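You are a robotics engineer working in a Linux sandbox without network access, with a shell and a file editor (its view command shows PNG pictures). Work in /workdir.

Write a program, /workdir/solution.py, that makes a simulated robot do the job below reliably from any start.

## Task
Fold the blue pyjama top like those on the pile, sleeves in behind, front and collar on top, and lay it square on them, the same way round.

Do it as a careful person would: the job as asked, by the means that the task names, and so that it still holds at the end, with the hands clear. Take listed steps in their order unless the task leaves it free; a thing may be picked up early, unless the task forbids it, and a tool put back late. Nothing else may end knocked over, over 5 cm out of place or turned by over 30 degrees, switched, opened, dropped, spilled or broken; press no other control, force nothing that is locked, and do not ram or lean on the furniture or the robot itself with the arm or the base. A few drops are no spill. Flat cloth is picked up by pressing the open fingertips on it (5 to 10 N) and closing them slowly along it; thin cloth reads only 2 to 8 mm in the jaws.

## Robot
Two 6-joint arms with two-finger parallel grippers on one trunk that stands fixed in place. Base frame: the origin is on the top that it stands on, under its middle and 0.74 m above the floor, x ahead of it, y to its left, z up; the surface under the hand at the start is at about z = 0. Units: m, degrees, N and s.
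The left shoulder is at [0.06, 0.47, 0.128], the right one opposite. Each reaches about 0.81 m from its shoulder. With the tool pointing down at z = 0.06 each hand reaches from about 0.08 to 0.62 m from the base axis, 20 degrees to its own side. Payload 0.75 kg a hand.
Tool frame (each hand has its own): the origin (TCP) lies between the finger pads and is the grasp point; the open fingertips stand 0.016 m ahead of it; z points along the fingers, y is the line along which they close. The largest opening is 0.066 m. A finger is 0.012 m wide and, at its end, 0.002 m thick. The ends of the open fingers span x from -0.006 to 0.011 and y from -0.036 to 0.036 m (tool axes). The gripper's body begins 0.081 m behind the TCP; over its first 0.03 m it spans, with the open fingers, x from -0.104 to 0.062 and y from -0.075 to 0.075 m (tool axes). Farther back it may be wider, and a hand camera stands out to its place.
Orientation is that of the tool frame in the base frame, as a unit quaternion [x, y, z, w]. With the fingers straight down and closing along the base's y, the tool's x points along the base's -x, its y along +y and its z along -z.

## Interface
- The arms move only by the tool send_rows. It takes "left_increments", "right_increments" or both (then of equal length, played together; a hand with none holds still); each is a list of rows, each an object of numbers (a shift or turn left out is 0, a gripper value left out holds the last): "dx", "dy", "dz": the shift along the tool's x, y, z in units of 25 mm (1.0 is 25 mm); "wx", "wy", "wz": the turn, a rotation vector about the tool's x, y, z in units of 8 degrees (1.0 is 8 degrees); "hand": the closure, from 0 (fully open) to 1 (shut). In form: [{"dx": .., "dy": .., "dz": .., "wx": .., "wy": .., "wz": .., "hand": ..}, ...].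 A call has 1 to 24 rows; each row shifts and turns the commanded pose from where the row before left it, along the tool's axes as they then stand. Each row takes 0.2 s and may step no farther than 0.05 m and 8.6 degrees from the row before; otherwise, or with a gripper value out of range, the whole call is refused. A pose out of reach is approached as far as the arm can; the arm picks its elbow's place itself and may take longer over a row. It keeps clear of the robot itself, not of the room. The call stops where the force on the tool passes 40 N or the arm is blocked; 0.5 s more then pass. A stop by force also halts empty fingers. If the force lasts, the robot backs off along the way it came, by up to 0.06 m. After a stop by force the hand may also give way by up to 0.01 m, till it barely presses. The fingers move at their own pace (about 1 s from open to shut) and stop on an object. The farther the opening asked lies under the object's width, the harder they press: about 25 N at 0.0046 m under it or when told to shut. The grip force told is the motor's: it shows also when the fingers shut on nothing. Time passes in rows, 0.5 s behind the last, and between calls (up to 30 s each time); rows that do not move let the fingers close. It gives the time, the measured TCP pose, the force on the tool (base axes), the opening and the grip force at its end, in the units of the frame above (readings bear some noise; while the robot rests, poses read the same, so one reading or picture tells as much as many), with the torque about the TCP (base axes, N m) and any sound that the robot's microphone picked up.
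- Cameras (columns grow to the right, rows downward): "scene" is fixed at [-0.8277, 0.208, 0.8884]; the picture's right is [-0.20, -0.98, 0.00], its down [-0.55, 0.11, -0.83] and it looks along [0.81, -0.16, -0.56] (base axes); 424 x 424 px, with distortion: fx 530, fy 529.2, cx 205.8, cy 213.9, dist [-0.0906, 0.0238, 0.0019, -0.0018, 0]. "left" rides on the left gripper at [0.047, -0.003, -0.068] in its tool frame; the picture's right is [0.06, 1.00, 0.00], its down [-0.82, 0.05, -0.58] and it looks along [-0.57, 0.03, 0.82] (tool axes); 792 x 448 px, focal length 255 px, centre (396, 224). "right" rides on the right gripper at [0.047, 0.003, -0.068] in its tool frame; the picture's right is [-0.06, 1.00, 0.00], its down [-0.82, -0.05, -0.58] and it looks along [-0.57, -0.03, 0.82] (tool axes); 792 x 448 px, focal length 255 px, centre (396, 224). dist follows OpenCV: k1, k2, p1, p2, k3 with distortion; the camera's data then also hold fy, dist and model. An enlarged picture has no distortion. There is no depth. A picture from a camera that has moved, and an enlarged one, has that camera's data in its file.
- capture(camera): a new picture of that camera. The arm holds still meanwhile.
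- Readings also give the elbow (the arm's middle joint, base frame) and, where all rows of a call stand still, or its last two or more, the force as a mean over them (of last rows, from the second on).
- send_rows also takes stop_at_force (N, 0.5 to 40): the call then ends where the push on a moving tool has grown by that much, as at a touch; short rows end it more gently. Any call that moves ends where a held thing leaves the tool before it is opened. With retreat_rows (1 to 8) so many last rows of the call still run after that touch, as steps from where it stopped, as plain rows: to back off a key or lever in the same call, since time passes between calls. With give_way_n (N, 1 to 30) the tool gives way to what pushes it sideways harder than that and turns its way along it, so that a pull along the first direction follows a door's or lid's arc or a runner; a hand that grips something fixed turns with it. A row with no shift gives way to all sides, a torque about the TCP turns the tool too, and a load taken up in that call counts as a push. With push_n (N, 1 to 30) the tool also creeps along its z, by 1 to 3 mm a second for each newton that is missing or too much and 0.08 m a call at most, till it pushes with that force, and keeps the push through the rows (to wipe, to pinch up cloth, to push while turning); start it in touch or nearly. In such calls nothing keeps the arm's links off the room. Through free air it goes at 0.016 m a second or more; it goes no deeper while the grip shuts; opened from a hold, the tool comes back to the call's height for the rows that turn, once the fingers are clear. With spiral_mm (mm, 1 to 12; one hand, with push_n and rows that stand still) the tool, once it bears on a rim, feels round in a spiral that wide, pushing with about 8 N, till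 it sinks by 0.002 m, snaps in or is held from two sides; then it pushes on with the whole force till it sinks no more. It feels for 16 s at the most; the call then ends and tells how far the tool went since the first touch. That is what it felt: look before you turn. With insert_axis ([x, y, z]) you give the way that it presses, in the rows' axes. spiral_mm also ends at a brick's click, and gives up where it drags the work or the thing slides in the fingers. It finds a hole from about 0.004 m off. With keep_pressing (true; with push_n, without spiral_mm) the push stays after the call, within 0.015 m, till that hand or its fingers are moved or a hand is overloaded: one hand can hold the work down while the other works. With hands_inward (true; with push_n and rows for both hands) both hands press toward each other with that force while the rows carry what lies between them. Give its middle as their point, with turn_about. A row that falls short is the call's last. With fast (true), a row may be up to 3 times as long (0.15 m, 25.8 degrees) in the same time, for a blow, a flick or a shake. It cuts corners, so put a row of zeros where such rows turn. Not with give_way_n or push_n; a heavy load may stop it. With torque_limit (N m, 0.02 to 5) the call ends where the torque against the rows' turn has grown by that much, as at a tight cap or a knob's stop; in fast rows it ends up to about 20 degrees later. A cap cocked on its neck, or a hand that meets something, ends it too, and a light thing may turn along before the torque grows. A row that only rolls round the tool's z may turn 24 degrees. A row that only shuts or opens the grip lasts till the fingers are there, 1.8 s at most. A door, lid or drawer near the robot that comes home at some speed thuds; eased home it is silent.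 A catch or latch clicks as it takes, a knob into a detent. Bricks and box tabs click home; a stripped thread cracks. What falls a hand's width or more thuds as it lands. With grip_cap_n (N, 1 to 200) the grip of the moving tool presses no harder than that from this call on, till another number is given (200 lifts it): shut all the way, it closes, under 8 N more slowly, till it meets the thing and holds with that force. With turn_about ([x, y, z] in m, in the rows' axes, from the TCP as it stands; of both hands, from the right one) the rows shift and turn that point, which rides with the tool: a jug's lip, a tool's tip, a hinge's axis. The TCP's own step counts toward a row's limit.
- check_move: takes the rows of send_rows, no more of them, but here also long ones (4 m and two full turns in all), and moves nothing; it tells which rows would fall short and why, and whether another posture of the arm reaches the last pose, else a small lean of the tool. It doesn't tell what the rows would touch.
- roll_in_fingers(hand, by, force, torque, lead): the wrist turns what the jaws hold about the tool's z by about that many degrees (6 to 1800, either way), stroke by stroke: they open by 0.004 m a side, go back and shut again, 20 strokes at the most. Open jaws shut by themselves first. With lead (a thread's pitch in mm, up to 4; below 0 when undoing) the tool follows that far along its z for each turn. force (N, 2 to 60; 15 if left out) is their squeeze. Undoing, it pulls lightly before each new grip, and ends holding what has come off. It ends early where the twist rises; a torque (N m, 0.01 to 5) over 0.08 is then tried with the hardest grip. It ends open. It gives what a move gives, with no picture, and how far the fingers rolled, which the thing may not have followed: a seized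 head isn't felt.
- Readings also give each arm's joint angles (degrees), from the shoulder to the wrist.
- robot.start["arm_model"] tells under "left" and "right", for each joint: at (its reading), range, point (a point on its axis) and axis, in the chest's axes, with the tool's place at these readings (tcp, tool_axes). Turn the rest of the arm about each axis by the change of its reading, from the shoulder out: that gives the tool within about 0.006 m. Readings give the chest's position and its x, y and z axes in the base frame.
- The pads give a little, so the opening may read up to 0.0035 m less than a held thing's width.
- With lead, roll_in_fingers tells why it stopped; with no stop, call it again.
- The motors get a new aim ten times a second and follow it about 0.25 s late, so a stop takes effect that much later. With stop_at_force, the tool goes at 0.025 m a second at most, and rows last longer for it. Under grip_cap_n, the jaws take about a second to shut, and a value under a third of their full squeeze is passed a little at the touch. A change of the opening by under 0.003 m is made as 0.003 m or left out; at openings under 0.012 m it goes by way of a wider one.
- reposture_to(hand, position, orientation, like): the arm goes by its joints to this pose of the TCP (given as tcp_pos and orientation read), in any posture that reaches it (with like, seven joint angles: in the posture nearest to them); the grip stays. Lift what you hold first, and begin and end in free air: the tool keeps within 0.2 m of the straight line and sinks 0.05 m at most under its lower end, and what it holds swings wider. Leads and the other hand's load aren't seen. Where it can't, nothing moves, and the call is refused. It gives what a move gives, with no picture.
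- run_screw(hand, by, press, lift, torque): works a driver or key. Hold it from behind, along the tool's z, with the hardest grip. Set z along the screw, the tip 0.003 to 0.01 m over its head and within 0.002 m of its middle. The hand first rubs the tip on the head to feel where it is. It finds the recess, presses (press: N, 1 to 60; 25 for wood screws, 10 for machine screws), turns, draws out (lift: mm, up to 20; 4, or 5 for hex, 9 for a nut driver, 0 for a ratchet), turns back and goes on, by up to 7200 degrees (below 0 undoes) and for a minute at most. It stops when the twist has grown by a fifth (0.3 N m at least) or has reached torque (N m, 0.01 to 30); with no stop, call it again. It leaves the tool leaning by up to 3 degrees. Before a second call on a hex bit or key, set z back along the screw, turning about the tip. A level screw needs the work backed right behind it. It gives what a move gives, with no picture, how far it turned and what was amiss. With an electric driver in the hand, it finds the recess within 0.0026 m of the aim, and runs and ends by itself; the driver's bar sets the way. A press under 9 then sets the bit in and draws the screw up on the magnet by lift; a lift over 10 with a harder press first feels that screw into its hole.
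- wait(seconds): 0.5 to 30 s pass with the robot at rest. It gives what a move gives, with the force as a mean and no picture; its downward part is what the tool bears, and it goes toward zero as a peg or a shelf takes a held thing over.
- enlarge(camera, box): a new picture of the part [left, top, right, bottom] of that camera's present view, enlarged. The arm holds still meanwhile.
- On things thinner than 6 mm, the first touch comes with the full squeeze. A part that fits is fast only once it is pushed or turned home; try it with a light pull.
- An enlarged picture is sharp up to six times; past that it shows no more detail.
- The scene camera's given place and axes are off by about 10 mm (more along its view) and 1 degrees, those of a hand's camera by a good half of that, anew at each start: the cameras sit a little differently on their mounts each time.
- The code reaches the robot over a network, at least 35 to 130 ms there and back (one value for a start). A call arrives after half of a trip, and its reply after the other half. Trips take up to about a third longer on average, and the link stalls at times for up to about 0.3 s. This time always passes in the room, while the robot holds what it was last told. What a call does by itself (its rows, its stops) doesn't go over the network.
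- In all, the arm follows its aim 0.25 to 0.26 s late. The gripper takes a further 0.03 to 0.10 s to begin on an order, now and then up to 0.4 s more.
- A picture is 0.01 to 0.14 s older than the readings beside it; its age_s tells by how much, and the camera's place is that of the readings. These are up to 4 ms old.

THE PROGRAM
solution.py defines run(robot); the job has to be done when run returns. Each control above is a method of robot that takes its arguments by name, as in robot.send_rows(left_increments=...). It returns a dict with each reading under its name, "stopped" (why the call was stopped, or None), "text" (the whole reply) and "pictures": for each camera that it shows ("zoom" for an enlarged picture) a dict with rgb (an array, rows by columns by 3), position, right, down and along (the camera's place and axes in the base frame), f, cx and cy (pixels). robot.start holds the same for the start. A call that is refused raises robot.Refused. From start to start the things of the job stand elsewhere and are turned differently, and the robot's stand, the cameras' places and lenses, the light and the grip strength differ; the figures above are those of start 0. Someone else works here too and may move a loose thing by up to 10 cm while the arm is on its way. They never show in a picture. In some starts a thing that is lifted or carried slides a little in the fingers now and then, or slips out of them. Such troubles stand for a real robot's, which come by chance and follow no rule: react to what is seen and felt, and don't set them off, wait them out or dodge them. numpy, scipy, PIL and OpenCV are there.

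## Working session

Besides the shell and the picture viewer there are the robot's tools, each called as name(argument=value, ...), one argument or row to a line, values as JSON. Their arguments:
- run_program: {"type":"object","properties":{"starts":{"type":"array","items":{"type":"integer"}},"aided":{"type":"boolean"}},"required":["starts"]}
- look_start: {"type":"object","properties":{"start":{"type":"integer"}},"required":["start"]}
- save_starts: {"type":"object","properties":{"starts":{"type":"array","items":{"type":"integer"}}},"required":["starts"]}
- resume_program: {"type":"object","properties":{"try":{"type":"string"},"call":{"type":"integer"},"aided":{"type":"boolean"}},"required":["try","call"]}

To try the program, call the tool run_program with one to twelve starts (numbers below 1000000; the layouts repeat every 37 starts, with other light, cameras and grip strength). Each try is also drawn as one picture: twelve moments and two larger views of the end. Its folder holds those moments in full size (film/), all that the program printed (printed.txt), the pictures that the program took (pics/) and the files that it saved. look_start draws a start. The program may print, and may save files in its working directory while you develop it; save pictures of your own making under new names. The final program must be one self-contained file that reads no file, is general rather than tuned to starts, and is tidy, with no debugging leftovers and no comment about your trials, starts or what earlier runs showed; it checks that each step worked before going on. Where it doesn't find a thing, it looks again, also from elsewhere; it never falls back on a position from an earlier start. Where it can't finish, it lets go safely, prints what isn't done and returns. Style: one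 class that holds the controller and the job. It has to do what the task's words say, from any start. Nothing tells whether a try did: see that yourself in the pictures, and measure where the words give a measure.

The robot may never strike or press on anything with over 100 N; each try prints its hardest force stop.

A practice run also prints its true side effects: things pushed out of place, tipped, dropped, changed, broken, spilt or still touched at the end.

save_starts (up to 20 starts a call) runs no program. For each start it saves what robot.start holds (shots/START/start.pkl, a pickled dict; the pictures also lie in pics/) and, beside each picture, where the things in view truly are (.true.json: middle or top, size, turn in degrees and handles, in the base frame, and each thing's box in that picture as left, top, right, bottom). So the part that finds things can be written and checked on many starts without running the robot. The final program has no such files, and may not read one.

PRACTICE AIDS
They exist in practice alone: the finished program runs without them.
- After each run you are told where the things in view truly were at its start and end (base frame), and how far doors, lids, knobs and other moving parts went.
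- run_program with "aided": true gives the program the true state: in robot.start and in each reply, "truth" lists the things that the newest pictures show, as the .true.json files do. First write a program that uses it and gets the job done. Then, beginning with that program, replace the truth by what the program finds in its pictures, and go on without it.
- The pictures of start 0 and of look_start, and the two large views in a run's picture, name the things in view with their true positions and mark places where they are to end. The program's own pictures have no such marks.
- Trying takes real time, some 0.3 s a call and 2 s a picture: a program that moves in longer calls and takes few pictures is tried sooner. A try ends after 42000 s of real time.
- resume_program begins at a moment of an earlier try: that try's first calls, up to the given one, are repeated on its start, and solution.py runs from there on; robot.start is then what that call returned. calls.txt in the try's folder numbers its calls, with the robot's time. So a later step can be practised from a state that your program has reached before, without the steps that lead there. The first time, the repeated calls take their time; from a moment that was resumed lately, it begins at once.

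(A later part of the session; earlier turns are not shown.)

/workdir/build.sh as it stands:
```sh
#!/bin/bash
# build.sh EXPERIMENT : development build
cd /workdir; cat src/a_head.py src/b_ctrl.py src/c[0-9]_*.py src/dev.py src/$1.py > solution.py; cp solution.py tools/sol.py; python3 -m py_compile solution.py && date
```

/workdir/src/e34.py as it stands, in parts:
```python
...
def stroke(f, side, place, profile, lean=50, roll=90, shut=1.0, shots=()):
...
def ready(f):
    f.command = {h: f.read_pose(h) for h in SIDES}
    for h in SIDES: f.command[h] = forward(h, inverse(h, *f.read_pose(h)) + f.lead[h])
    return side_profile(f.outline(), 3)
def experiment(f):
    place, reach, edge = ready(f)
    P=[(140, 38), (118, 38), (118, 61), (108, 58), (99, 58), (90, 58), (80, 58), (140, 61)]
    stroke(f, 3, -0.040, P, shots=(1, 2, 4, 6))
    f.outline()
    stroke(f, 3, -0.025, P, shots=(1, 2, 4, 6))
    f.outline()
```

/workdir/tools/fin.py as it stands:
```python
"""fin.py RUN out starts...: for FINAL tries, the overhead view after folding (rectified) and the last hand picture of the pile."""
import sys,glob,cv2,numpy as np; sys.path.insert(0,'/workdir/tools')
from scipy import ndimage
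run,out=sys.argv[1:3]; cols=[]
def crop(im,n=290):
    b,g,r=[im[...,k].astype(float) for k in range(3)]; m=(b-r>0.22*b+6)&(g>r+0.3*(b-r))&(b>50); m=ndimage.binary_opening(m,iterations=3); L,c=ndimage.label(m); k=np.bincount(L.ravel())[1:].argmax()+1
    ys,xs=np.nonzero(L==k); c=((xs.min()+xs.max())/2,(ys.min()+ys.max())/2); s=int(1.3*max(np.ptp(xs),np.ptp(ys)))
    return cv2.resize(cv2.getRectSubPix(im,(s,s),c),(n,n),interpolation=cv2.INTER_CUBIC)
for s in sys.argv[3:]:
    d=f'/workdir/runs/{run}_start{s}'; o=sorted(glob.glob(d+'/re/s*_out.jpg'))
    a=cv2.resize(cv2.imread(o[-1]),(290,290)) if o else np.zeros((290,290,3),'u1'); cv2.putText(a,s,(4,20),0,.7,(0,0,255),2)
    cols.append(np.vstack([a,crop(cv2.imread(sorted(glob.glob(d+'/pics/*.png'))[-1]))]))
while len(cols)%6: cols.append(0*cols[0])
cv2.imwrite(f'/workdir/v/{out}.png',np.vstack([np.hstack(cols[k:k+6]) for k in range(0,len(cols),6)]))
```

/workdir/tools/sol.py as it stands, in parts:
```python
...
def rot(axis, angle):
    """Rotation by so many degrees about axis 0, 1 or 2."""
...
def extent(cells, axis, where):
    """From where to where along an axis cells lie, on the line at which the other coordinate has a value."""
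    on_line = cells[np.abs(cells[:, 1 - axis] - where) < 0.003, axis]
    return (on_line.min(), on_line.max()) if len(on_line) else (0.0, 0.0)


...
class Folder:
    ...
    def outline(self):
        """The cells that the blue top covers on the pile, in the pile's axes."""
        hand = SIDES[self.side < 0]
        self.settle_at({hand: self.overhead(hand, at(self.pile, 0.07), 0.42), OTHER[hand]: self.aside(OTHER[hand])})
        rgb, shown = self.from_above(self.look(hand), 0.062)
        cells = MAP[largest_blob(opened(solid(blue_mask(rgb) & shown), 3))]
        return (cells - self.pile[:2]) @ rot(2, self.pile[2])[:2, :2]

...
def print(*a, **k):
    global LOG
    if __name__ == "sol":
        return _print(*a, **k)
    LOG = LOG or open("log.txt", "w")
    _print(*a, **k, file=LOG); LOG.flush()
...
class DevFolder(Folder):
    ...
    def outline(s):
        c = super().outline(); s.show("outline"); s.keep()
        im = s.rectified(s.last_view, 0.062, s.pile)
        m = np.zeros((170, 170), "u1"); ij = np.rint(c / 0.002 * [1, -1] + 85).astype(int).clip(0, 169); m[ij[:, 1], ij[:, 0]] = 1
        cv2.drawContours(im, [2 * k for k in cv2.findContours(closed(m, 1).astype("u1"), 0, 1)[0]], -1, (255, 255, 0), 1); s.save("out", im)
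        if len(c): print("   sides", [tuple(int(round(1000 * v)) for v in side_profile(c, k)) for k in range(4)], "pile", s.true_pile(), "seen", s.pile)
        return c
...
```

View /workdir/v/t.jpg

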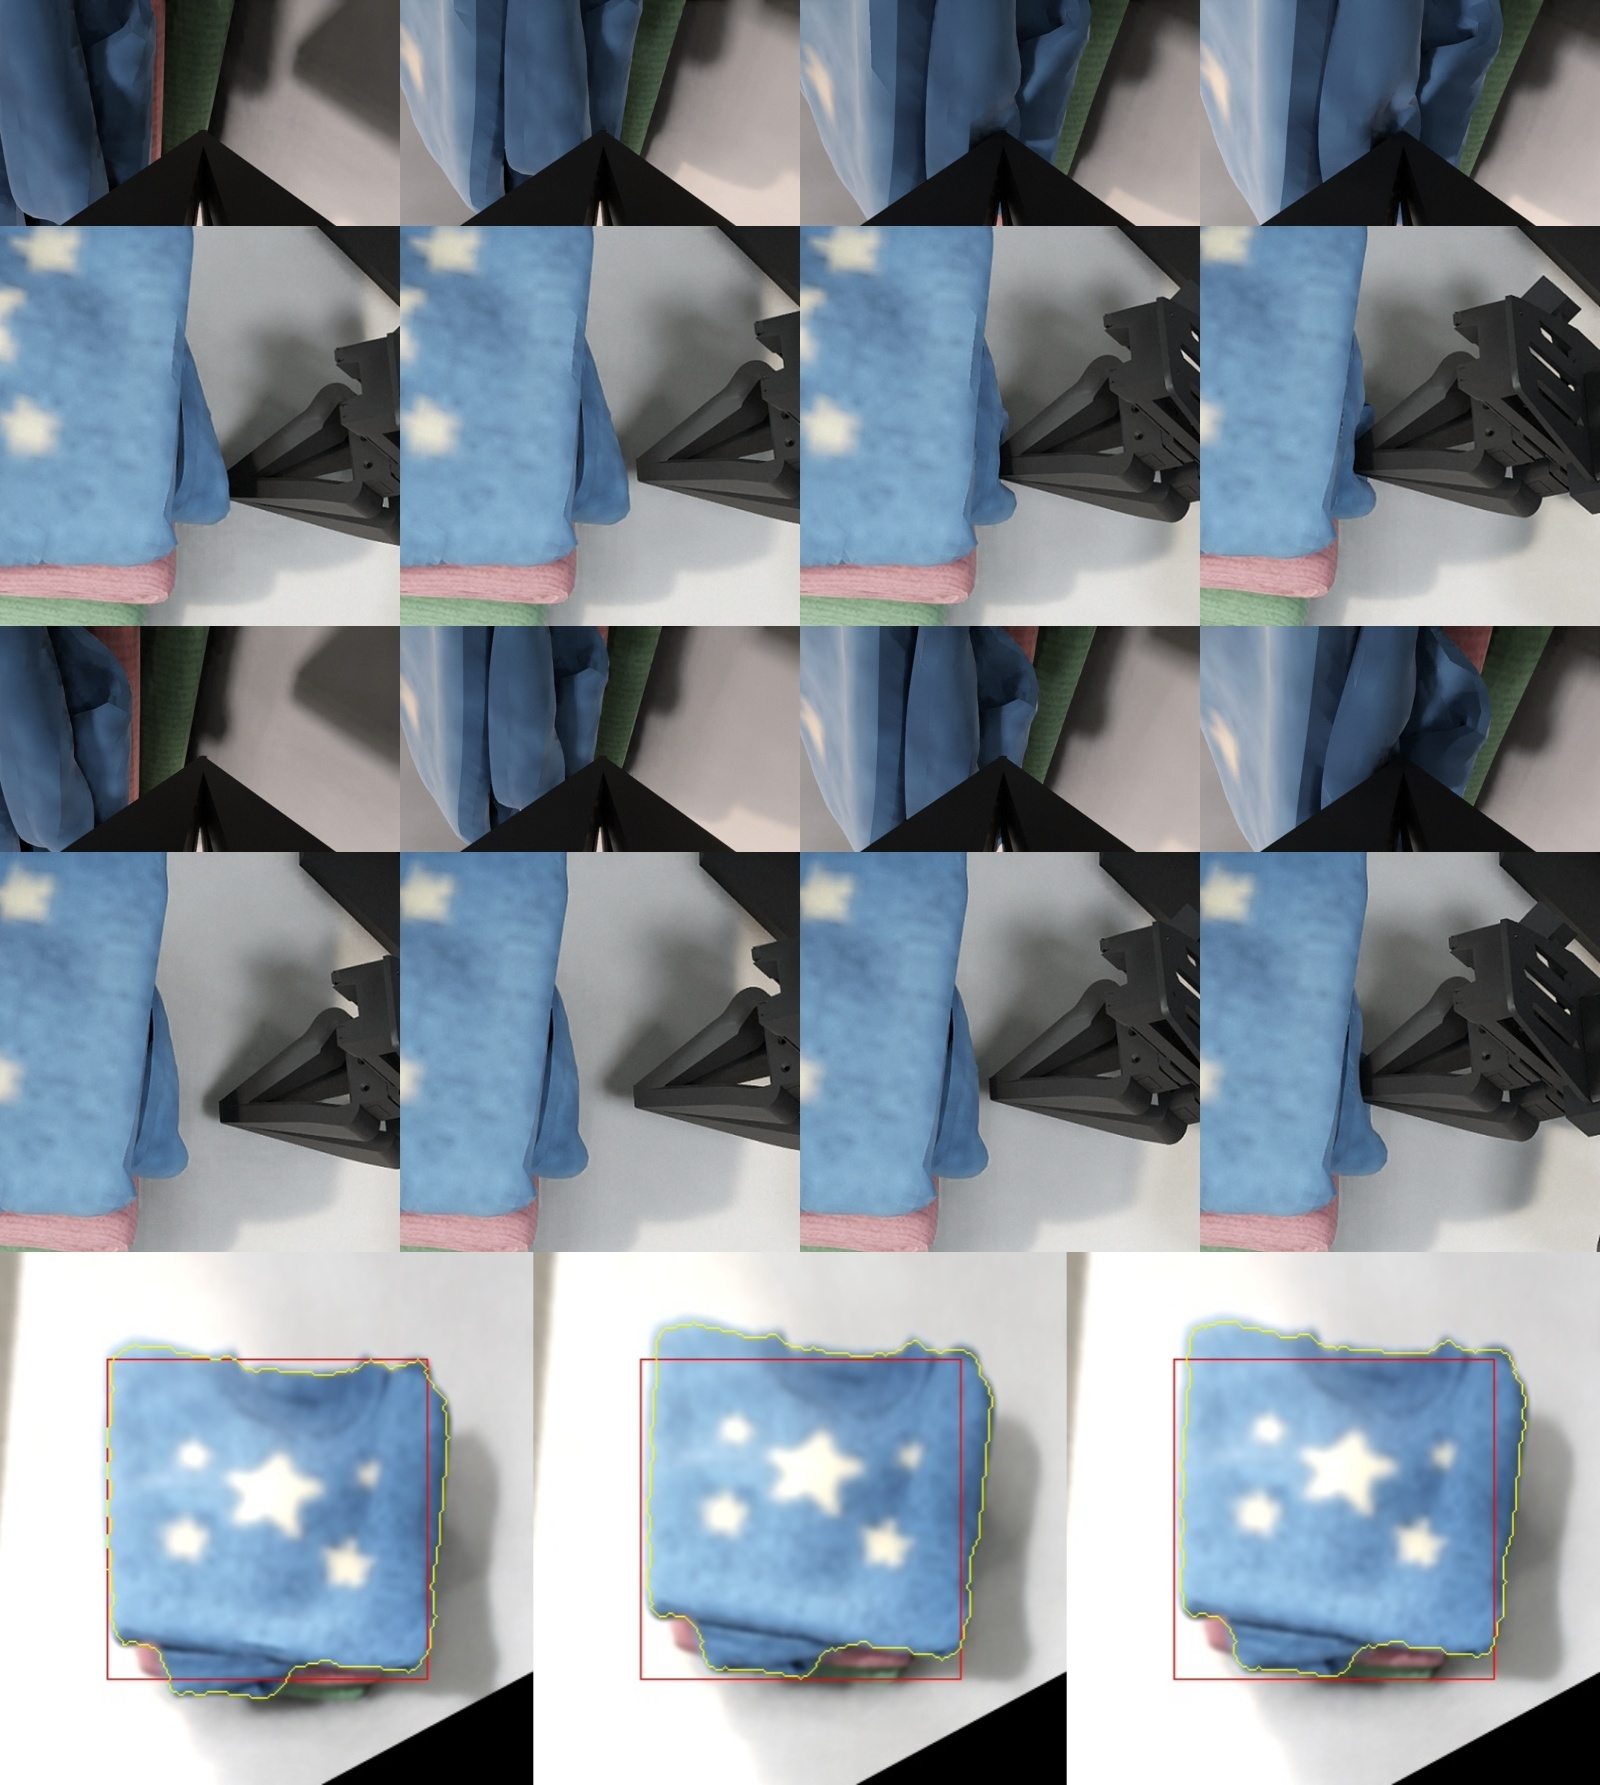

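```bash
cd /workdir; python - <<'E'
s=open('src/e33.py').read()
i=s.index("def experiment")
s=s[:i]+'''def experiment(f):
    place, reach, edge = ready(f)
    P=[(140, 25), (106, 25), (106, 45), (104, 60), (98, 66), (90, 66), (80, 64), (70, 62), (140, 66)]
    stroke(f, 3, -0.033, P, lean=62, shots=(1, 3, 5, 7))
    f.outline()
    P=[(140, 70), (118, 70), (108, 70), (99, 70), (90, 69), (80, 68), (72, 66), (140, 70)]
    stroke(f, 3, -0.04, P, shots=(1, 3, 5, 6))
    f.outline()
'''
open('src/e34.py','w').write(s)
E
./build.sh e34
cat > tools/sv.py <<'E'
import cv2,glob,numpy as np,sys
d=sorted(glob.glob('runs/0*'))[-1]+'/'
print(d)
print(''.join(l for l in open(d+'log.txt') if 'sides' in l or 'STROKE' in l or 'NOTE' in l))
s=[cv2.imread(p) for p in sorted(glob.glob(d+'s*_stroke.jpg'))]
s=[cv2.resize(i,(1600,i.shape[0]*1600//i.shape[1])) for i in s]
o=[cv2.resize(cv2.imread(p),(400,400)) for p in sorted(glob.glob(d+'s*_out.jpg'))][-4:]
o=np.hstack(o+[o[0]*0]*(4-len(o)))
cv2.imwrite('v/t.jpg',cv2.resize(np.vstack(s+[o]),None,fx=.8,fy=.8))
E
```

```text
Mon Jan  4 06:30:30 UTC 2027
```

resume_program(
  try="062_start1173",
  call=234,
  aided=true,
)

```text
start 1173: the program ran to its end; ended at 314 s after 47 calls; force stops 0; side effects: pyjama pile was pushed out of place; picture: runs/066_start1173/film.png
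truly, at the start (base frame, m): blue pyjama top middle [0.186, -0.197, 0.028], its own corners (two of the hem, then the upper outer ends) [[0.187, -0.293, 0.004], [0.119, -0.095, 0.002], [0.19, -0.181, 0.001], [0.208, -0.189, 0.001]], the middle of its top edge [0.111, -0.184, 0.002], 15% lying open; folded pink pyjama top middle [0.305, 0.228, 0.039], turned 85.0 degrees; folded green pyjama top middle [0.295, 0.216, 0.013], turned 82.0 degrees
truly, at the end (base frame, m): blue pyjama top middle [0.253, 0.221, 0.066], its own corners (two of the hem, then the upper outer ends) [[0.316, 0.239, 0.056], [0.233, 0.245, 0.063], [0.185, 0.163, 0.057], [0.327, 0.122, 0.053]], the middle of its top edge [0.246, 0.109, 0.058], 23% lying open; folded pink pyjama top middle [0.253, 0.205, 0.039], turned -175.0 degrees; folded green pyjama top middle [0.263, 0.21, 0.013], turned 179.0 degrees
```

```bash
cd /workdir; python tools/sv.py
```

```text
runs/066_start1173/
   sides [(46, 115, 108), (74, 111, 95), (-20, 102, 100), (-12, 115, 94)] pile [   0.253    0.205 -175.   ] seen [   0.246    0.211 -174.959]
STROKE -0.033 [(140, 25), (106, 25), (106, 45), (104, 60), (98, 66), (90, 66), (80, 64), (70, 62), (140, 66)] 62 90 1.0
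   sides [(48, 115, 108), (74, 111, 95), (-22, 102, 100), (-10, 104, 92)] pile [   0.253    0.205 -175.   ] seen [   0.246    0.211 -174.959]
STROKE -0.04 [(140, 70), (118, 70), (108, 70), (99, 70), (90, 69), (80, 68), (72, 66), (140, 70)] 50 90 1.0
   sides [(48, 115, 108), (74, 111, 95), (-20, 102, 100), (-8, 105, 92)] pile [   0.253    0.205 -175.   ] seen [   0.246    0.211 -174.959]
```

View /workdir/v/t.jpg

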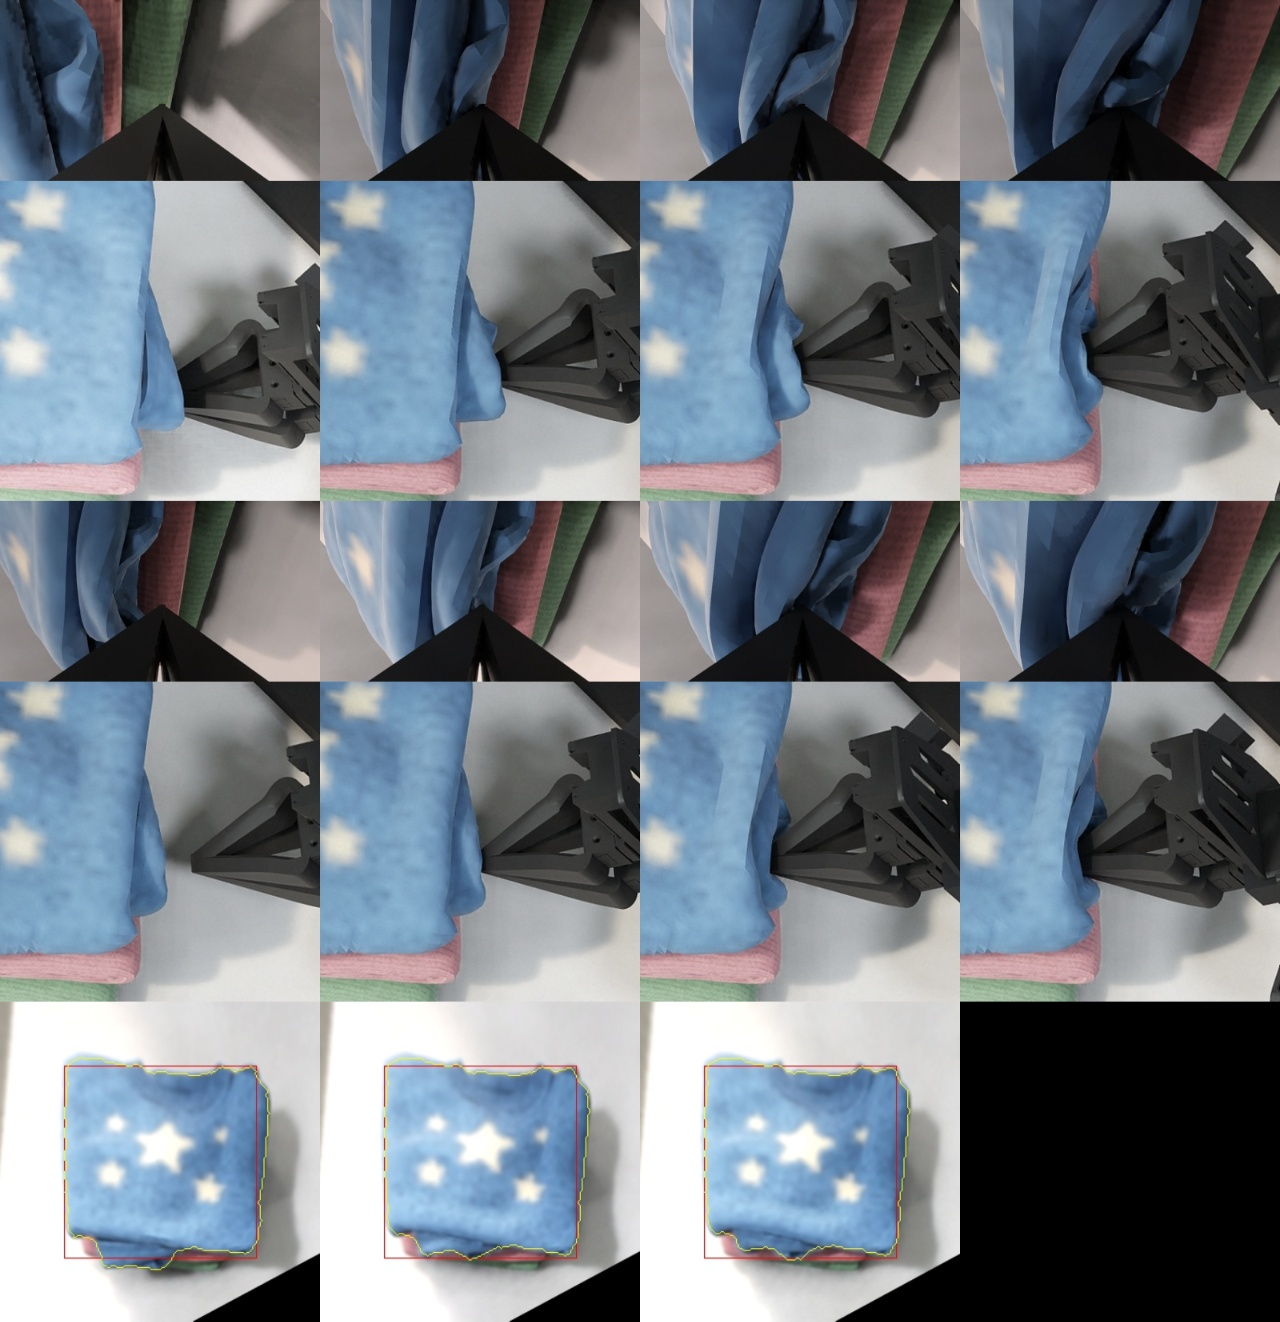

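```bash
cd /workdir; grep -n "def feel_along" -A22 src/*.py; grep -n "def fingertip_offers" -A22 src/*.py; grep -n "def outline" -A22 src/*.py; grep -n "def extent" -A8 src/*.py; python - <<'E'
s=open('src/e33.py').read()
i=s.index("def experiment")
s=s[:i]+'''def centroid(cells, side):
    cells = cells @ rot(2, 90 * side)[:2, :2]
    places = np.linspace(-0.1, 0.1, 51)
    reach = np.array([extent(cells, 0, place)[1] for place in places])
    edge = np.percentile(reach[np.abs(places) < 0.075], 30)
    w = (reach - (edge + reach.max()) / 2).clip(0)
    print("NOTE", (reach * 1000).round().astype(int).tolist())
    return np.median(places[w > 0]), reach.max(), edge
def experiment(f):
    ready(f)
    place, reach, edge = centroid(f.outline(), 3)
    P=[(140, 32), (107, 32), (107, 47), (105, 61), (98, 66), (88, 66), (78, 64), (69, 62), (60, 61), (140, 66)]
    stroke(f, 3, place, P, lean=62, shots=(1, 3, 5, 8))
    place, reach, edge = centroid(f.outline(), 3)
    stroke(f, 3, place, P, lean=62, shots=(1, 3, 8, 9))
    centroid(f.outline(), 3)
'''
open('src/e34.py','w').write(s)
E
./build.sh e34
```

```text
src/b_ctrl.py:236:    def feel_along(self, hand, way, axes):
src/b_ctrl.py-237-        """Lead the fingertips through points one by one, making up for the distance by which the hand trails."""
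src/b_ctrl.py-238-        lead = np.zeros(3)
src/b_ctrl.py-239-        for point in way:
src/b_ctrl.py-240-            goal = touching(point[:2], axes, point[2])[0]
src/b_ctrl.py-241-            self.move({hand: self.nearest(hand, goal + lead, axes)}, step=0.02)
src/b_ctrl.py-242-            lead = (lead + 0.7 * (goal - self.pose(hand)[0])).clip(-0.014, 0.014)
src/b_ctrl.py-243-
src/b_ctrl.py-244-    def holding(self, least=HELD):
src/b_ctrl.py-245-        return all(self.gap(hand) > least for hand in SIDES)
src/b_ctrl.py-246-
src/b_ctrl.py-247-    def carry(self, goals, step):
src/b_ctrl.py-248-        """Move what both hands hold through poses; after a stop, on to the last one. Tells if they still hold it."""
src/b_ctrl.py-249-        if not self.move(*goals, step=step) and self.holding():
src/b_ctrl.py-250-            self.move(goals[-1], step=step)
src/b_ctrl.py-251-        return self.holding()
src/b_ctrl.py-252-
src/b_ctrl.py-253-    def pinch(self, poses, openings, nudges, force, wanted=None):
src/b_ctrl.py-254-        """Press on the poses and gather cloth. Tells whether both hands hold any.
src/b_ctrl.py-255-
src/b_ctrl.py-256-        A hand that holds less than wanted tries again from the next opening, with its spot moved by its nudge.
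src/b_ctrl.py-257-        """
src/b_ctrl.py-258-        hands, wanted = list(poses), wanted or dict.fromkeys(poses, HELD)
--
src/dev.py:115:    def feel_along(s, hand, way, axes):
src/dev.py-116-        move = s.move; L = []
src/dev.py-117-        def logged(*a, **k):
src/dev.py-118-            r = move(*a, **k); p, R = s.pose(hand); t = p + TIP * R[:, 2]; L.append((*s.inpile([t])[0], round(1000 * (p[2] - touching(p[:2], R)[0][2])))); return r
src/dev.py-119-        s.move = logged; super().feel_along(hand, way, axes); del s.move; print("      tips", L, "lean", np.degrees(np.arccos(-axes[2, 2])).round())
src/dev.py-120-    def push(s, *plan):
src/dev.py-121-        h = super().push(*plan); print("push", np.array(plan), h, "expect", s.pile); return h
src/dev.py-122-    def locate_pile(s, hand):
src/dev.py-123-        super().locate_pile(hand); print(f"   t={s.robot.t} seen", s.pile, "pink", s.true_pile(), "green", s.true_pile("green"))
src/dev.py-124-    def play(s, paths, grip=None, **options):
src/dev.py-125-        P = {h: [np.array(a) for a in zip(s.aim(h), *paths.get(h, []))] for h in SIDES}
src/dev.py-126-        sep = separation(P["left"], P["right"]).min(); cl = min(clearance(h, *P[h]).min() for h in paths)
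src/dev.py-127-        if not (sep > 0.008 and cl > 0.002): print(f"   !! #{s.robot.n + 1} separation {sep:.3f} clearance {cl:.3f}")
src/dev.py-128-        return super().play(paths, grip, **options)
src/dev.py-129-    def keep(s):
src/dev.py-130-        k = {a: b for a, b in s.__dict__.items() if a not in ("robot", "push_table", "resumed", "later") and not callable(b)}
src/dev.py-131-        k.update(brightest={h: (s.brightest[h] * 100).clip(0, 255).astype("u1") for h in SIDES}, mosaic=(s.mosaic * 180).clip(0, 255).astype("u1"), n=s.robot.n, T=s.robot.T, state={a: b for a, b in s.state.items() if a != "pictures"})
src/dev.py-132-        pickle.dump(k, open(f"k{s.robot.n:03d}_{s.robot.t:.1f}.pkl", "wb"))
src/dev.py-133-    def save(s, tag, im):
src/dev.py-134-        cv2.imwrite(f"s{s.robot.n:03d}_{tag}.jpg", np.ascontiguousarray(im[..., ::-1]))
src/dev.py-135-def run(robot):
src/dev.py-136-    f = DevFolder(robot)
src/dev.py-137-    try:
src/b_ctrl.py:81:    def fingertip_offers(hand, place, along, lean, play, roll=0):
src/b_ctrl.py-82-        """Poses and costs for fingertips at a place that lean along a heading and close across it, within play."""
src/b_ctrl.py-83-        yaw, tilt, flip = every(np.arange(-play, play + 1, 10.0), np.arange(-40, 56, 5.0), [0, 180])
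src/b_ctrl.py-84-        p, axes = touching(place[:2], tool(along + yaw, tilt, roll + flip), place[2])
src/b_ctrl.py-85-        cost = np.abs(tilt - lean) + 0.5 * np.abs(yaw) + 0.15 * np.abs(inverse(hand, p, axes)[..., 5])
src/b_ctrl.py-86-        return p, axes, np.where(reaches(hand, p + 0.07 * UP, axes), 20 * cost, np.inf)
src/b_ctrl.py-87-
src/b_ctrl.py-88-    @staticmethod
src/b_ctrl.py-89-    def pair(offers):
src/b_ctrl.py-90-        """Of each hand's offers (positions, axes, costs), the cheapest two in reach and clear of each other."""
src/b_ctrl.py-91-        poses, costs = {}, {}
src/b_ctrl.py-92-        for hand, (p, axes, cost) in offers.items():
src/b_ctrl.py-93-            lowest = (arm_balls(hand, p, axes)[0][..., 2] - BALL_RADII).min(-1)
src/b_ctrl.py-94-            cost = cost + 8 * (45 - inverse(hand, p, axes)[:, 2]).clip(0) ** 2
src/b_ctrl.py-95-            order = np.argsort(cost)
src/b_ctrl.py-96-            order = order[(reaches(hand, p, axes) & (lowest > np.minimum(p[:, 2] - 0.03, 0.12)))[order]]
src/b_ctrl.py-97-            order = np.r_[order[:30], order[30:430:8]]
src/b_ctrl.py-98-            poses[hand], costs[hand] = (p[order], axes[order]), cost[order]
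src/b_ctrl.py-99-        room = separation([part[:, None] for part in poses["left"]], poses["right"])
src/b_ctrl.py-100-        total = np.where(room > 0.022, costs["left"][:, None] + costs["right"], np.inf)
src/b_ctrl.py-101-        if not np.isfinite(total).any():
src/b_ctrl.py-102-            raise RuntimeError("the hands cannot reach there together")
src/b_ctrl.py-103-        chosen = np.unravel_index(total.argmin(), total.shape)
src/c3_fold.py:80:    def outline(self):
src/c3_fold.py-81-        """The cells that the blue top covers on the pile, in the pile's axes."""
src/c3_fold.py-82-        hand = SIDES[self.side < 0]
src/c3_fold.py-83-        self.settle_at({hand: self.overhead(hand, at(self.pile, 0.07), 0.42), OTHER[hand]: self.aside(OTHER[hand])})
src/c3_fold.py-84-        rgb, shown = self.from_above(self.look(hand), 0.062)
src/c3_fold.py-85-        cells = MAP[largest_blob(opened(solid(blue_mask(rgb) & shown), 3))]
src/c3_fold.py-86-        return (cells - self.pile[:2]) @ rot(2, self.pile[2])[:2, :2]
src/c3_fold.py-87-
src/c3_fold.py-88-    def tuck(self, side, place, reach, edge, level):
src/c3_fold.py-89-        """Scoop up what peeks out at a place on one side of the folded top, and push it in just above the pile."""
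src/c3_fold.py-90-        axes, rim, clear = rot(2, self.pile[2] + 90 * side)[:2, :2], HALF + 0.018, max(reach, HALF) + 0.025
src/c3_fold.py-91-        profile = [(clear, 0.13), (clear, 0.038), (rim, 0.038), (rim, level + 0.003)]
src/c3_fold.py-92-        profile += [(out, level) for out in np.linspace(rim, edge - TUCK_DEPTH, 5)[1:]]
src/c3_fold.py-93-        way = [at(self.pile[:2] + axes @ [out, place], z) for out, z in profile + [(clear, level + 0.003)]]
src/c3_fold.py-94-        hand = SIDES[self.side < 0]
src/c3_fold.py-95-        p, leans, cost = self.fingertip_offers(hand, way[1], heading(-axes[:, 0]), TUCK_LEAN, 20, 90)
src/c3_fold.py-96-        if not np.isfinite(cost[reaches(hand, p, leans)]).any():
src/c3_fold.py-97-            return
src/c3_fold.py-98-        lean = self.cheapest(hand, p, leans, cost)[1]
src/c3_fold.py-99-        self.travel({hand: self.nearest(hand, *touching(way[0][:2], lean, way[0][2]))}, 1.0)
src/c3_fold.py-100-        self.feel_along(hand, way[1:], lean)
src/c3_fold.py-101-        self.move(self.lifted([hand], 0.08))
src/c3_fold.py-102-
--
src/dev.py:103:    def outline(s):
src/dev.py-104-        c = super().outline(); s.show("outline"); s.keep()
src/dev.py-105-        im = s.rectified(s.last_view, 0.062, s.pile)
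src/dev.py-106-        m = np.zeros((170, 170), "u1"); ij = np.rint(c / 0.002 * [1, -1] + 85).astype(int).clip(0, 169); m[ij[:, 1], ij[:, 0]] = 1
src/dev.py-107-        cv2.drawContours(im, [2 * k for k in cv2.findContours(closed(m, 1).astype("u1"), 0, 1)[0]], -1, (255, 255, 0), 1); s.save("out", im)
src/dev.py-108-        if len(c): print("   sides", [tuple(int(round(1000 * v)) for v in side_profile(c, k)) for k in range(4)], "pile", s.true_pile(), "seen", s.pile)
src/dev.py-109-        return c
src/dev.py-110-    def look(s, hand, box=None):
src/dev.py-111-        v = super().look(hand, box); s.robot.view = v; return v
src/dev.py-112-    last_view = property(lambda s: s.robot.view)
src/dev.py-113-    def tuck(s, *a):
src/dev.py-114-        print("TUCK", np.array(a)); super().tuck(*a); s.show("tucked")
src/dev.py-115-    def feel_along(s, hand, way, axes):
src/dev.py-116-        move = s.move; L = []
src/dev.py-117-        def logged(*a, **k):
src/dev.py-118-            r = move(*a, **k); p, R = s.pose(hand); t = p + TIP * R[:, 2]; L.append((*s.inpile([t])[0], round(1000 * (p[2] - touching(p[:2], R)[0][2])))); return r
src/dev.py-119-        s.move = logged; super().feel_along(hand, way, axes); del s.move; print("      tips", L, "lean", np.degrees(np.arccos(-axes[2, 2])).round())
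src/dev.py-120-    def push(s, *plan):
src/dev.py-121-        h = super().push(*plan); print("push", np.array(plan), h, "expect", s.pile); return h
src/dev.py-122-    def locate_pile(s, hand):
src/dev.py-123-        super().locate_pile(hand); print(f"   t={s.robot.t} seen", s.pile, "pink", s.true_pile(), "green", s.true_pile("green"))
src/dev.py-124-    def play(s, paths, grip=None, **options):
src/dev.py-125-        P = {h: [np.array(a) for a in zip(s.aim(h), *paths.get(h, []))] for h in SIDES}
src/a_head.py:434:def extent(cells, axis, where):
src/a_head.py-435-    """From where to where along an axis cells lie, on the line at which the other coordinate has a value."""
src/a_head.py-436-    on_line = cells[np.abs(cells[:, 1 - axis] - where) < 0.003, axis]
src/a_head.py-437-    return (on_line.min(), on_line.max()) if len(on_line) else (0.0, 0.0)
src/a_head.py-438-
src/a_head.py-439-
src/a_head.py-440-def big_star(cloth, mosaic):
src/a_head.py-441-    """Where the big star shows on the blue top, or None."""
src/a_head.py-442-    star = largest_blob(opened(cloth & ~blue_mask(mosaic) & (mosaic[..., 0] > 0.45), 1))
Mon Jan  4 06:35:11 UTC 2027
```

resume_program(
  try="062_start1173",
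  call=234,
  aided=true,
)

```text
start 1173: the program ran to its end; ended at 320 s after 53 calls; force stops 0; side effects: pyjama pile was pushed out of place; picture: runs/067_start1173/film.png
truly, at the start (base frame, m): blue pyjama top middle [0.186, -0.197, 0.028], its own corners (two of the hem, then the upper outer ends) [[0.187, -0.293, 0.004], [0.119, -0.095, 0.002], [0.19, -0.181, 0.001], [0.208, -0.189, 0.001]], the middle of its top edge [0.111, -0.184, 0.002], 15% lying open; folded pink pyjama top middle [0.305, 0.228, 0.039], turned 85.0 degrees; folded green pyjama top middle [0.295, 0.216, 0.013], turned 82.0 degrees
truly, at the end (base frame, m): blue pyjama top middle [0.257, 0.208, 0.065], its own corners (two of the hem, then the upper outer ends) [[0.319, 0.23, 0.056], [0.236, 0.228, 0.063], [0.195, 0.145, 0.058], [0.34, 0.118, 0.053]], the middle of its top edge [0.26, 0.097, 0.056], 24% lying open; folded pink pyjama top middle [0.259, 0.196, 0.039], turned -171.0 degrees; folded green pyjama top middle [0.265, 0.208, 0.013], turned -179.0 degrees
truly, parts that move: dial turns from 0 (shut) to 355 (open) degrees: 0 at the start, 0 to 0 on the way, 0 at the end
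```

```bash
cd /workdir; python tools/sv.py
```

```text
runs/067_start1173/
   sides [(46, 115, 108), (74, 111, 95), (-20, 102, 100), (-12, 115, 94)] pile [   0.253    0.205 -175.   ] seen [   0.246    0.211 -174.959]
   sides [(50, 116, 108), (74, 111, 95), (-20, 102, 100), (-12, 115, 94)] pile [   0.253    0.205 -175.   ] seen [   0.246    0.211 -174.959]
NOTE [70, 77, 79, 79, 80, 80, 83, 85, 91, 108, 110, 112, 112, 111, 111, 112, 110, 111, 111, 111, 112, 112, 114, 115, 115, 113, 112, 110, 104, 100, 95, 93, 94, 92, 92, 93, 93, 94, 94, 94, 95, 95, 95, 96, 96, 96, 97, 97, 97, 96, 94]
STROKE -0.027999999999999997 [(140, 32), (107, 32), (107, 47), (105, 61), (98, 66), (88, 66), (78, 64), (69, 62), (60, 61), (140, 66)] 62 90 1.0
   sides [(54, 116, 108), (72, 111, 95), (-28, 102, 100), (84, 99, 88)] pile [   0.253    0.205 -175.   ] seen [   0.246    0.211 -174.959]
NOTE [60, 69, 71, 73, 73, 72, 74, 75, 79, 86, 90, 92, 92, 91, 87, 86, 86, 84, 85, 85, 88, 88, 90, 91, 91, 91, 91, 90, 90, 89, 89, 89, 88, 88, 86, 89, 89, 90, 90, 90, 91, 93, 93, 96, 96, 96, 97, 99, 97, 95, 92]
STROKE 0.08399999999999999 [(140, 32), (107, 32), (107, 47), (105, 61), (98, 66), (88, 66), (78, 64), (69, 62), (60, 61), (140, 66)] 62 90 1.0
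   sides [(-4, 110, 106), (-52, 117, 106), (-76, 112, 100), (-52, 87, 73)] pile [   0.259    0.196 -171.   ] seen [   0.246    0.211 -174.959]
NOTE [44, 61, 65, 67, 70, 68, 70, 71, 73, 76, 84, 86, 87, 87, 85, 83, 82, 80, 81, 79, 79, 82, 82, 83, 83, 83, 81, 81, 80, 78, 77, 77, 75, 74, 72, 71, 69, 67, 68, 66, 66, 67, 67, 70, 72, 74, 75, 75, 73, 73, 72]
```

View /workdir/v/t.jpg

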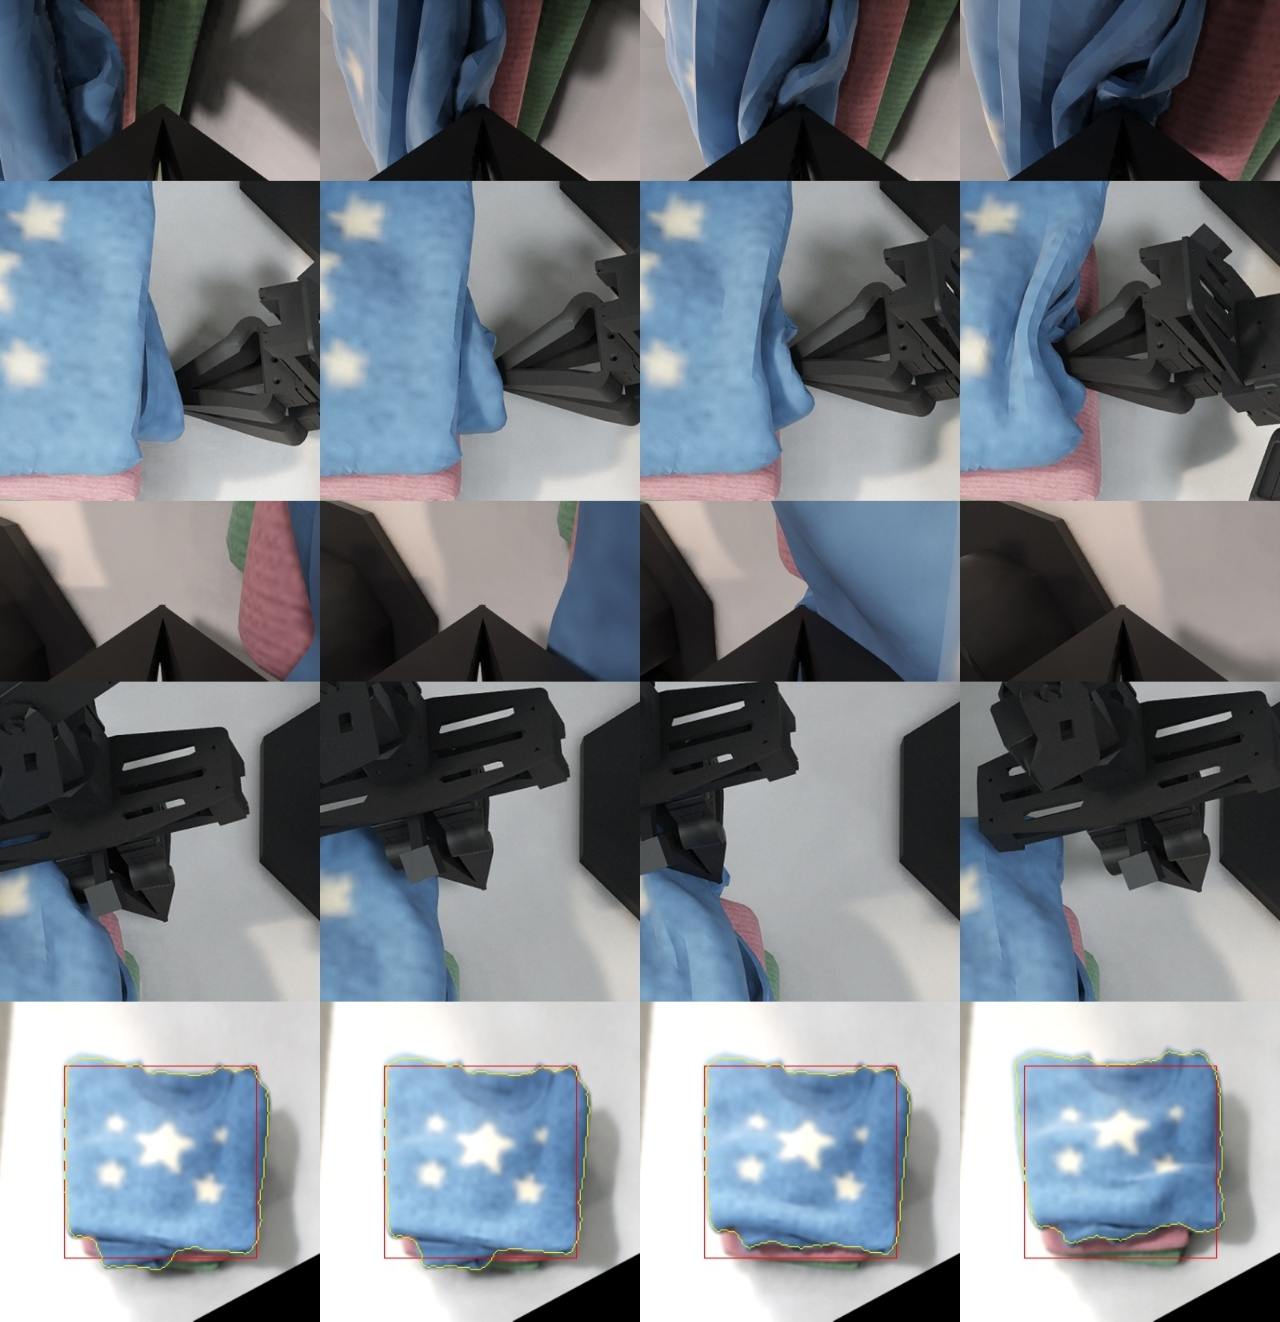

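```bash
cd /workdir; for f in runs/04[5-9]*/log.txt runs/05*/log.txt; do if grep -q TUCK $f; then echo $f; grep -E "sides|TUCK|tips" $f | sed -E 's/tips.*lean/lean/; s/pile \[.*//' ; fi; done | head -150; cat tools/judge.sh
```

```text
runs/045_start671/log.txt
   sides [(-2, 102, 98), (-50, 106, 95), (-40, 105, 98), (-30, 117, 95)] 
TUCK [ 3.    -0.03   0.117  0.095  0.058]
      lean 50.0
   sides [(2, 102, 97), (-50, 106, 95), (-32, 106, 100), (-66, 99, 93)] 
runs/045_start676/log.txt
   sides [(62, 104, 92), (40, 133, 102), (-62, 100, 83), (-56, 96, 86)] 
TUCK [1.    0.04  0.133 0.102 0.058]
      lean 40.0
   sides [(64, 102, 92), (42, 123, 96), (-54, 102, 83), (-54, 96, 87)] 
TUCK [1.    0.03  0.123 0.096 0.062]
      lean 40.0
   sides [(60, 102, 92), (46, 116, 96), (-54, 103, 83), (-54, 96, 88)] 
runs/045_start685/log.txt
   sides [(78, 104, 98), (-72, 110, 96), (-52, 113, 88), (-20, 99, 86)] 
TUCK [ 2.    -0.052  0.113  0.088  0.058]
      lean 50.0
   sides [(78, 104, 98), (-74, 111, 97), (-16, 96, 88), (-22, 98, 86)] 
runs/051_start707/log.txt
   sides [(-10, 115, 93), (-52, 121, 93), (38, 115, 101), (56, 93, 84)] 
TUCK [ 1.    -0.052  0.121  0.093  0.058]
      lean 35.0
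   sides [(-10, 115, 93), (-46, 115, 98), (36, 115, 101), (50, 93, 84)] 
TUCK [ 0.    -0.01   0.115  0.093  0.058]
      lean 50.0
   sides [(-10, 115, 93), (-48, 115, 97), (36, 115, 101), (52, 93, 84)] 
TUCK [ 1.    -0.06   0.115  0.097  0.062]
      lean 35.0
   sides [(-10, 115, 93), (-46, 115, 96), (38, 115, 101), (62, 95, 84)] 
runs/051_start712/log.txt
   sides [(44, 103, 98), (44, 106, 97), (-58, 106, 101), (-60, 115, 95)] 
TUCK [ 3.    -0.06   0.115  0.095  0.058]
      lean 50.0
   sides [(44, 103, 97), (44, 106, 96), (-56, 106, 101), (-16, 109, 94)] 
TUCK [ 3.    -0.028  0.109  0.094  0.062]
      lean 50.0
   sides [(48, 103, 97), (44, 106, 97), (-42, 106, 102), (-18, 106, 94)] 
runs/051_start713/log.txt
   sides [(68, 100, 90), (56, 107, 95), (-72, 113, 91), (-44, 115, 97)] 
TUCK [ 3.    -0.044  0.115  0.097  0.058]
      lean 50.0
   sides [(62, 100, 91), (54, 107, 95), (-70, 112, 89), (-36, 113, 98)] 
TUCK [ 2.    -0.07   0.112  0.089  0.058]
      lean 50.0
   sides [(72, 101, 92), (54, 110, 95), (-70, 98, 89), (-36, 113, 98)] 
TUCK [ 3.    -0.048  0.113  0.098  0.062]
      lean 50.0
   sides [(70, 101, 91), (54, 110, 96), (-68, 99, 89), (-38, 113, 98)] 
TUCK [ 3.    -0.026  0.113  0.098  0.059]
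      lean 50.0
   sides [(70, 101, 92), (54, 110, 95), (-72, 98, 89), (-38, 114, 98)] 
runs/051_start718/log.txt
   sides [(10, 110, 105), (-54, 105, 100), (-16, 111, 108), (-46, 118, 104)] 
TUCK [ 3.    -0.046  0.118  0.104  0.058]
      lean 50.0
   sides [(8, 110, 105), (-58, 105, 99), (-20, 111, 108), (4, 114, 103)] 
runs/051_start719/log.txt
   sides [(76, 114, 98), (46, 115, 93), (-76, 107, 84), (-12, 105, 91)] 
TUCK [1.    0.046 0.115 0.093 0.058]
      lean 40.0
   sides [(76, 112, 98), (44, 107, 92), (-66, 107, 86), (-10, 105, 91)] 
TUCK [ 3.    -0.01   0.105  0.091  0.058]
      lean 50.0
   sides [(76, 112, 99), (44, 107, 93), (-66, 107, 86), (-48, 93, 89)] 
runs/052_start746/log.txt
   sides [(-52, 107, 98), (70, 111, 91), (-78, 94, 83), (78, 94, 88)] 
TUCK [1.    0.07  0.111 0.091 0.058]
      lean 45.0
   sides [(-60, 107, 98), (68, 101, 90), (-78, 97, 83), (70, 94, 88)] 
runs/052_start758/log.txt
   sides [(-68, 99, 89), (40, 112, 97), (-84, 120, 88), (-46, 103, 88)] 
TUCK [ 2.    -0.084  0.12   0.088  0.058]
      lean 40.0
   sides [(-68, 99, 88), (72, 115, 98), (78, 103, 86), (-46, 103, 88)] 
runs/054_start783/log.txt
   sides [(-62, 103, 95), (54, 110, 91), (-46, 106, 90), (0, 95, 93)] 
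TUCK [1.    0.054 0.11  0.091 0.058]
      lean 45.0
   sides [(-62, 103, 94), (58, 103, 92), (-44, 108, 90), (-30, 97, 93)] 
runs/054_start787/log.txt
   sides [(70, 114, 102), (32, 117, 106), (-90, 95, 76), (-68, 116, 91)] 
TUCK [ 3.    -0.068  0.116  0.091  0.058]
      lean 50.0
   sides [(70, 114, 102), (32, 116, 105), (-90, 95, 76), (72, 97, 89)] 
#!/bin/bash
# judge.sh RUN : measures of a FINAL-build run (needs save_starts and a matching tools/sol.py)
cd /workdir; S=$(ls -d runs/$1_start* | sed 's/.*start//'); echo $S | xargs -n1 -P2 sh -c "OMP_NUM_THREADS=1 python3 tools/rerun.py $1 \$0 2>&1 | tail -1 | cut -c1-100"
for s in $S; do echo "== $s" $(cat runs/$1_start$s/printed.txt) spreads $(grep -c PULLS runs/$1_start$s/re/log.txt) unroll $(grep -c UNROLL runs/$1_start$s/re/log.txt) $(grep TOP runs/$1_start$s/re/log.txt | sed -E "s/.*'length': ([0-9.]+), 'star': ([0-9.]+).*/\1,\2/"); grep -E "sides|TUCK" runs/$1_start$s/re/log.txt | sed 's/ pile.*//'; done
python3 tools/fin.py $1 f$1 $S
```

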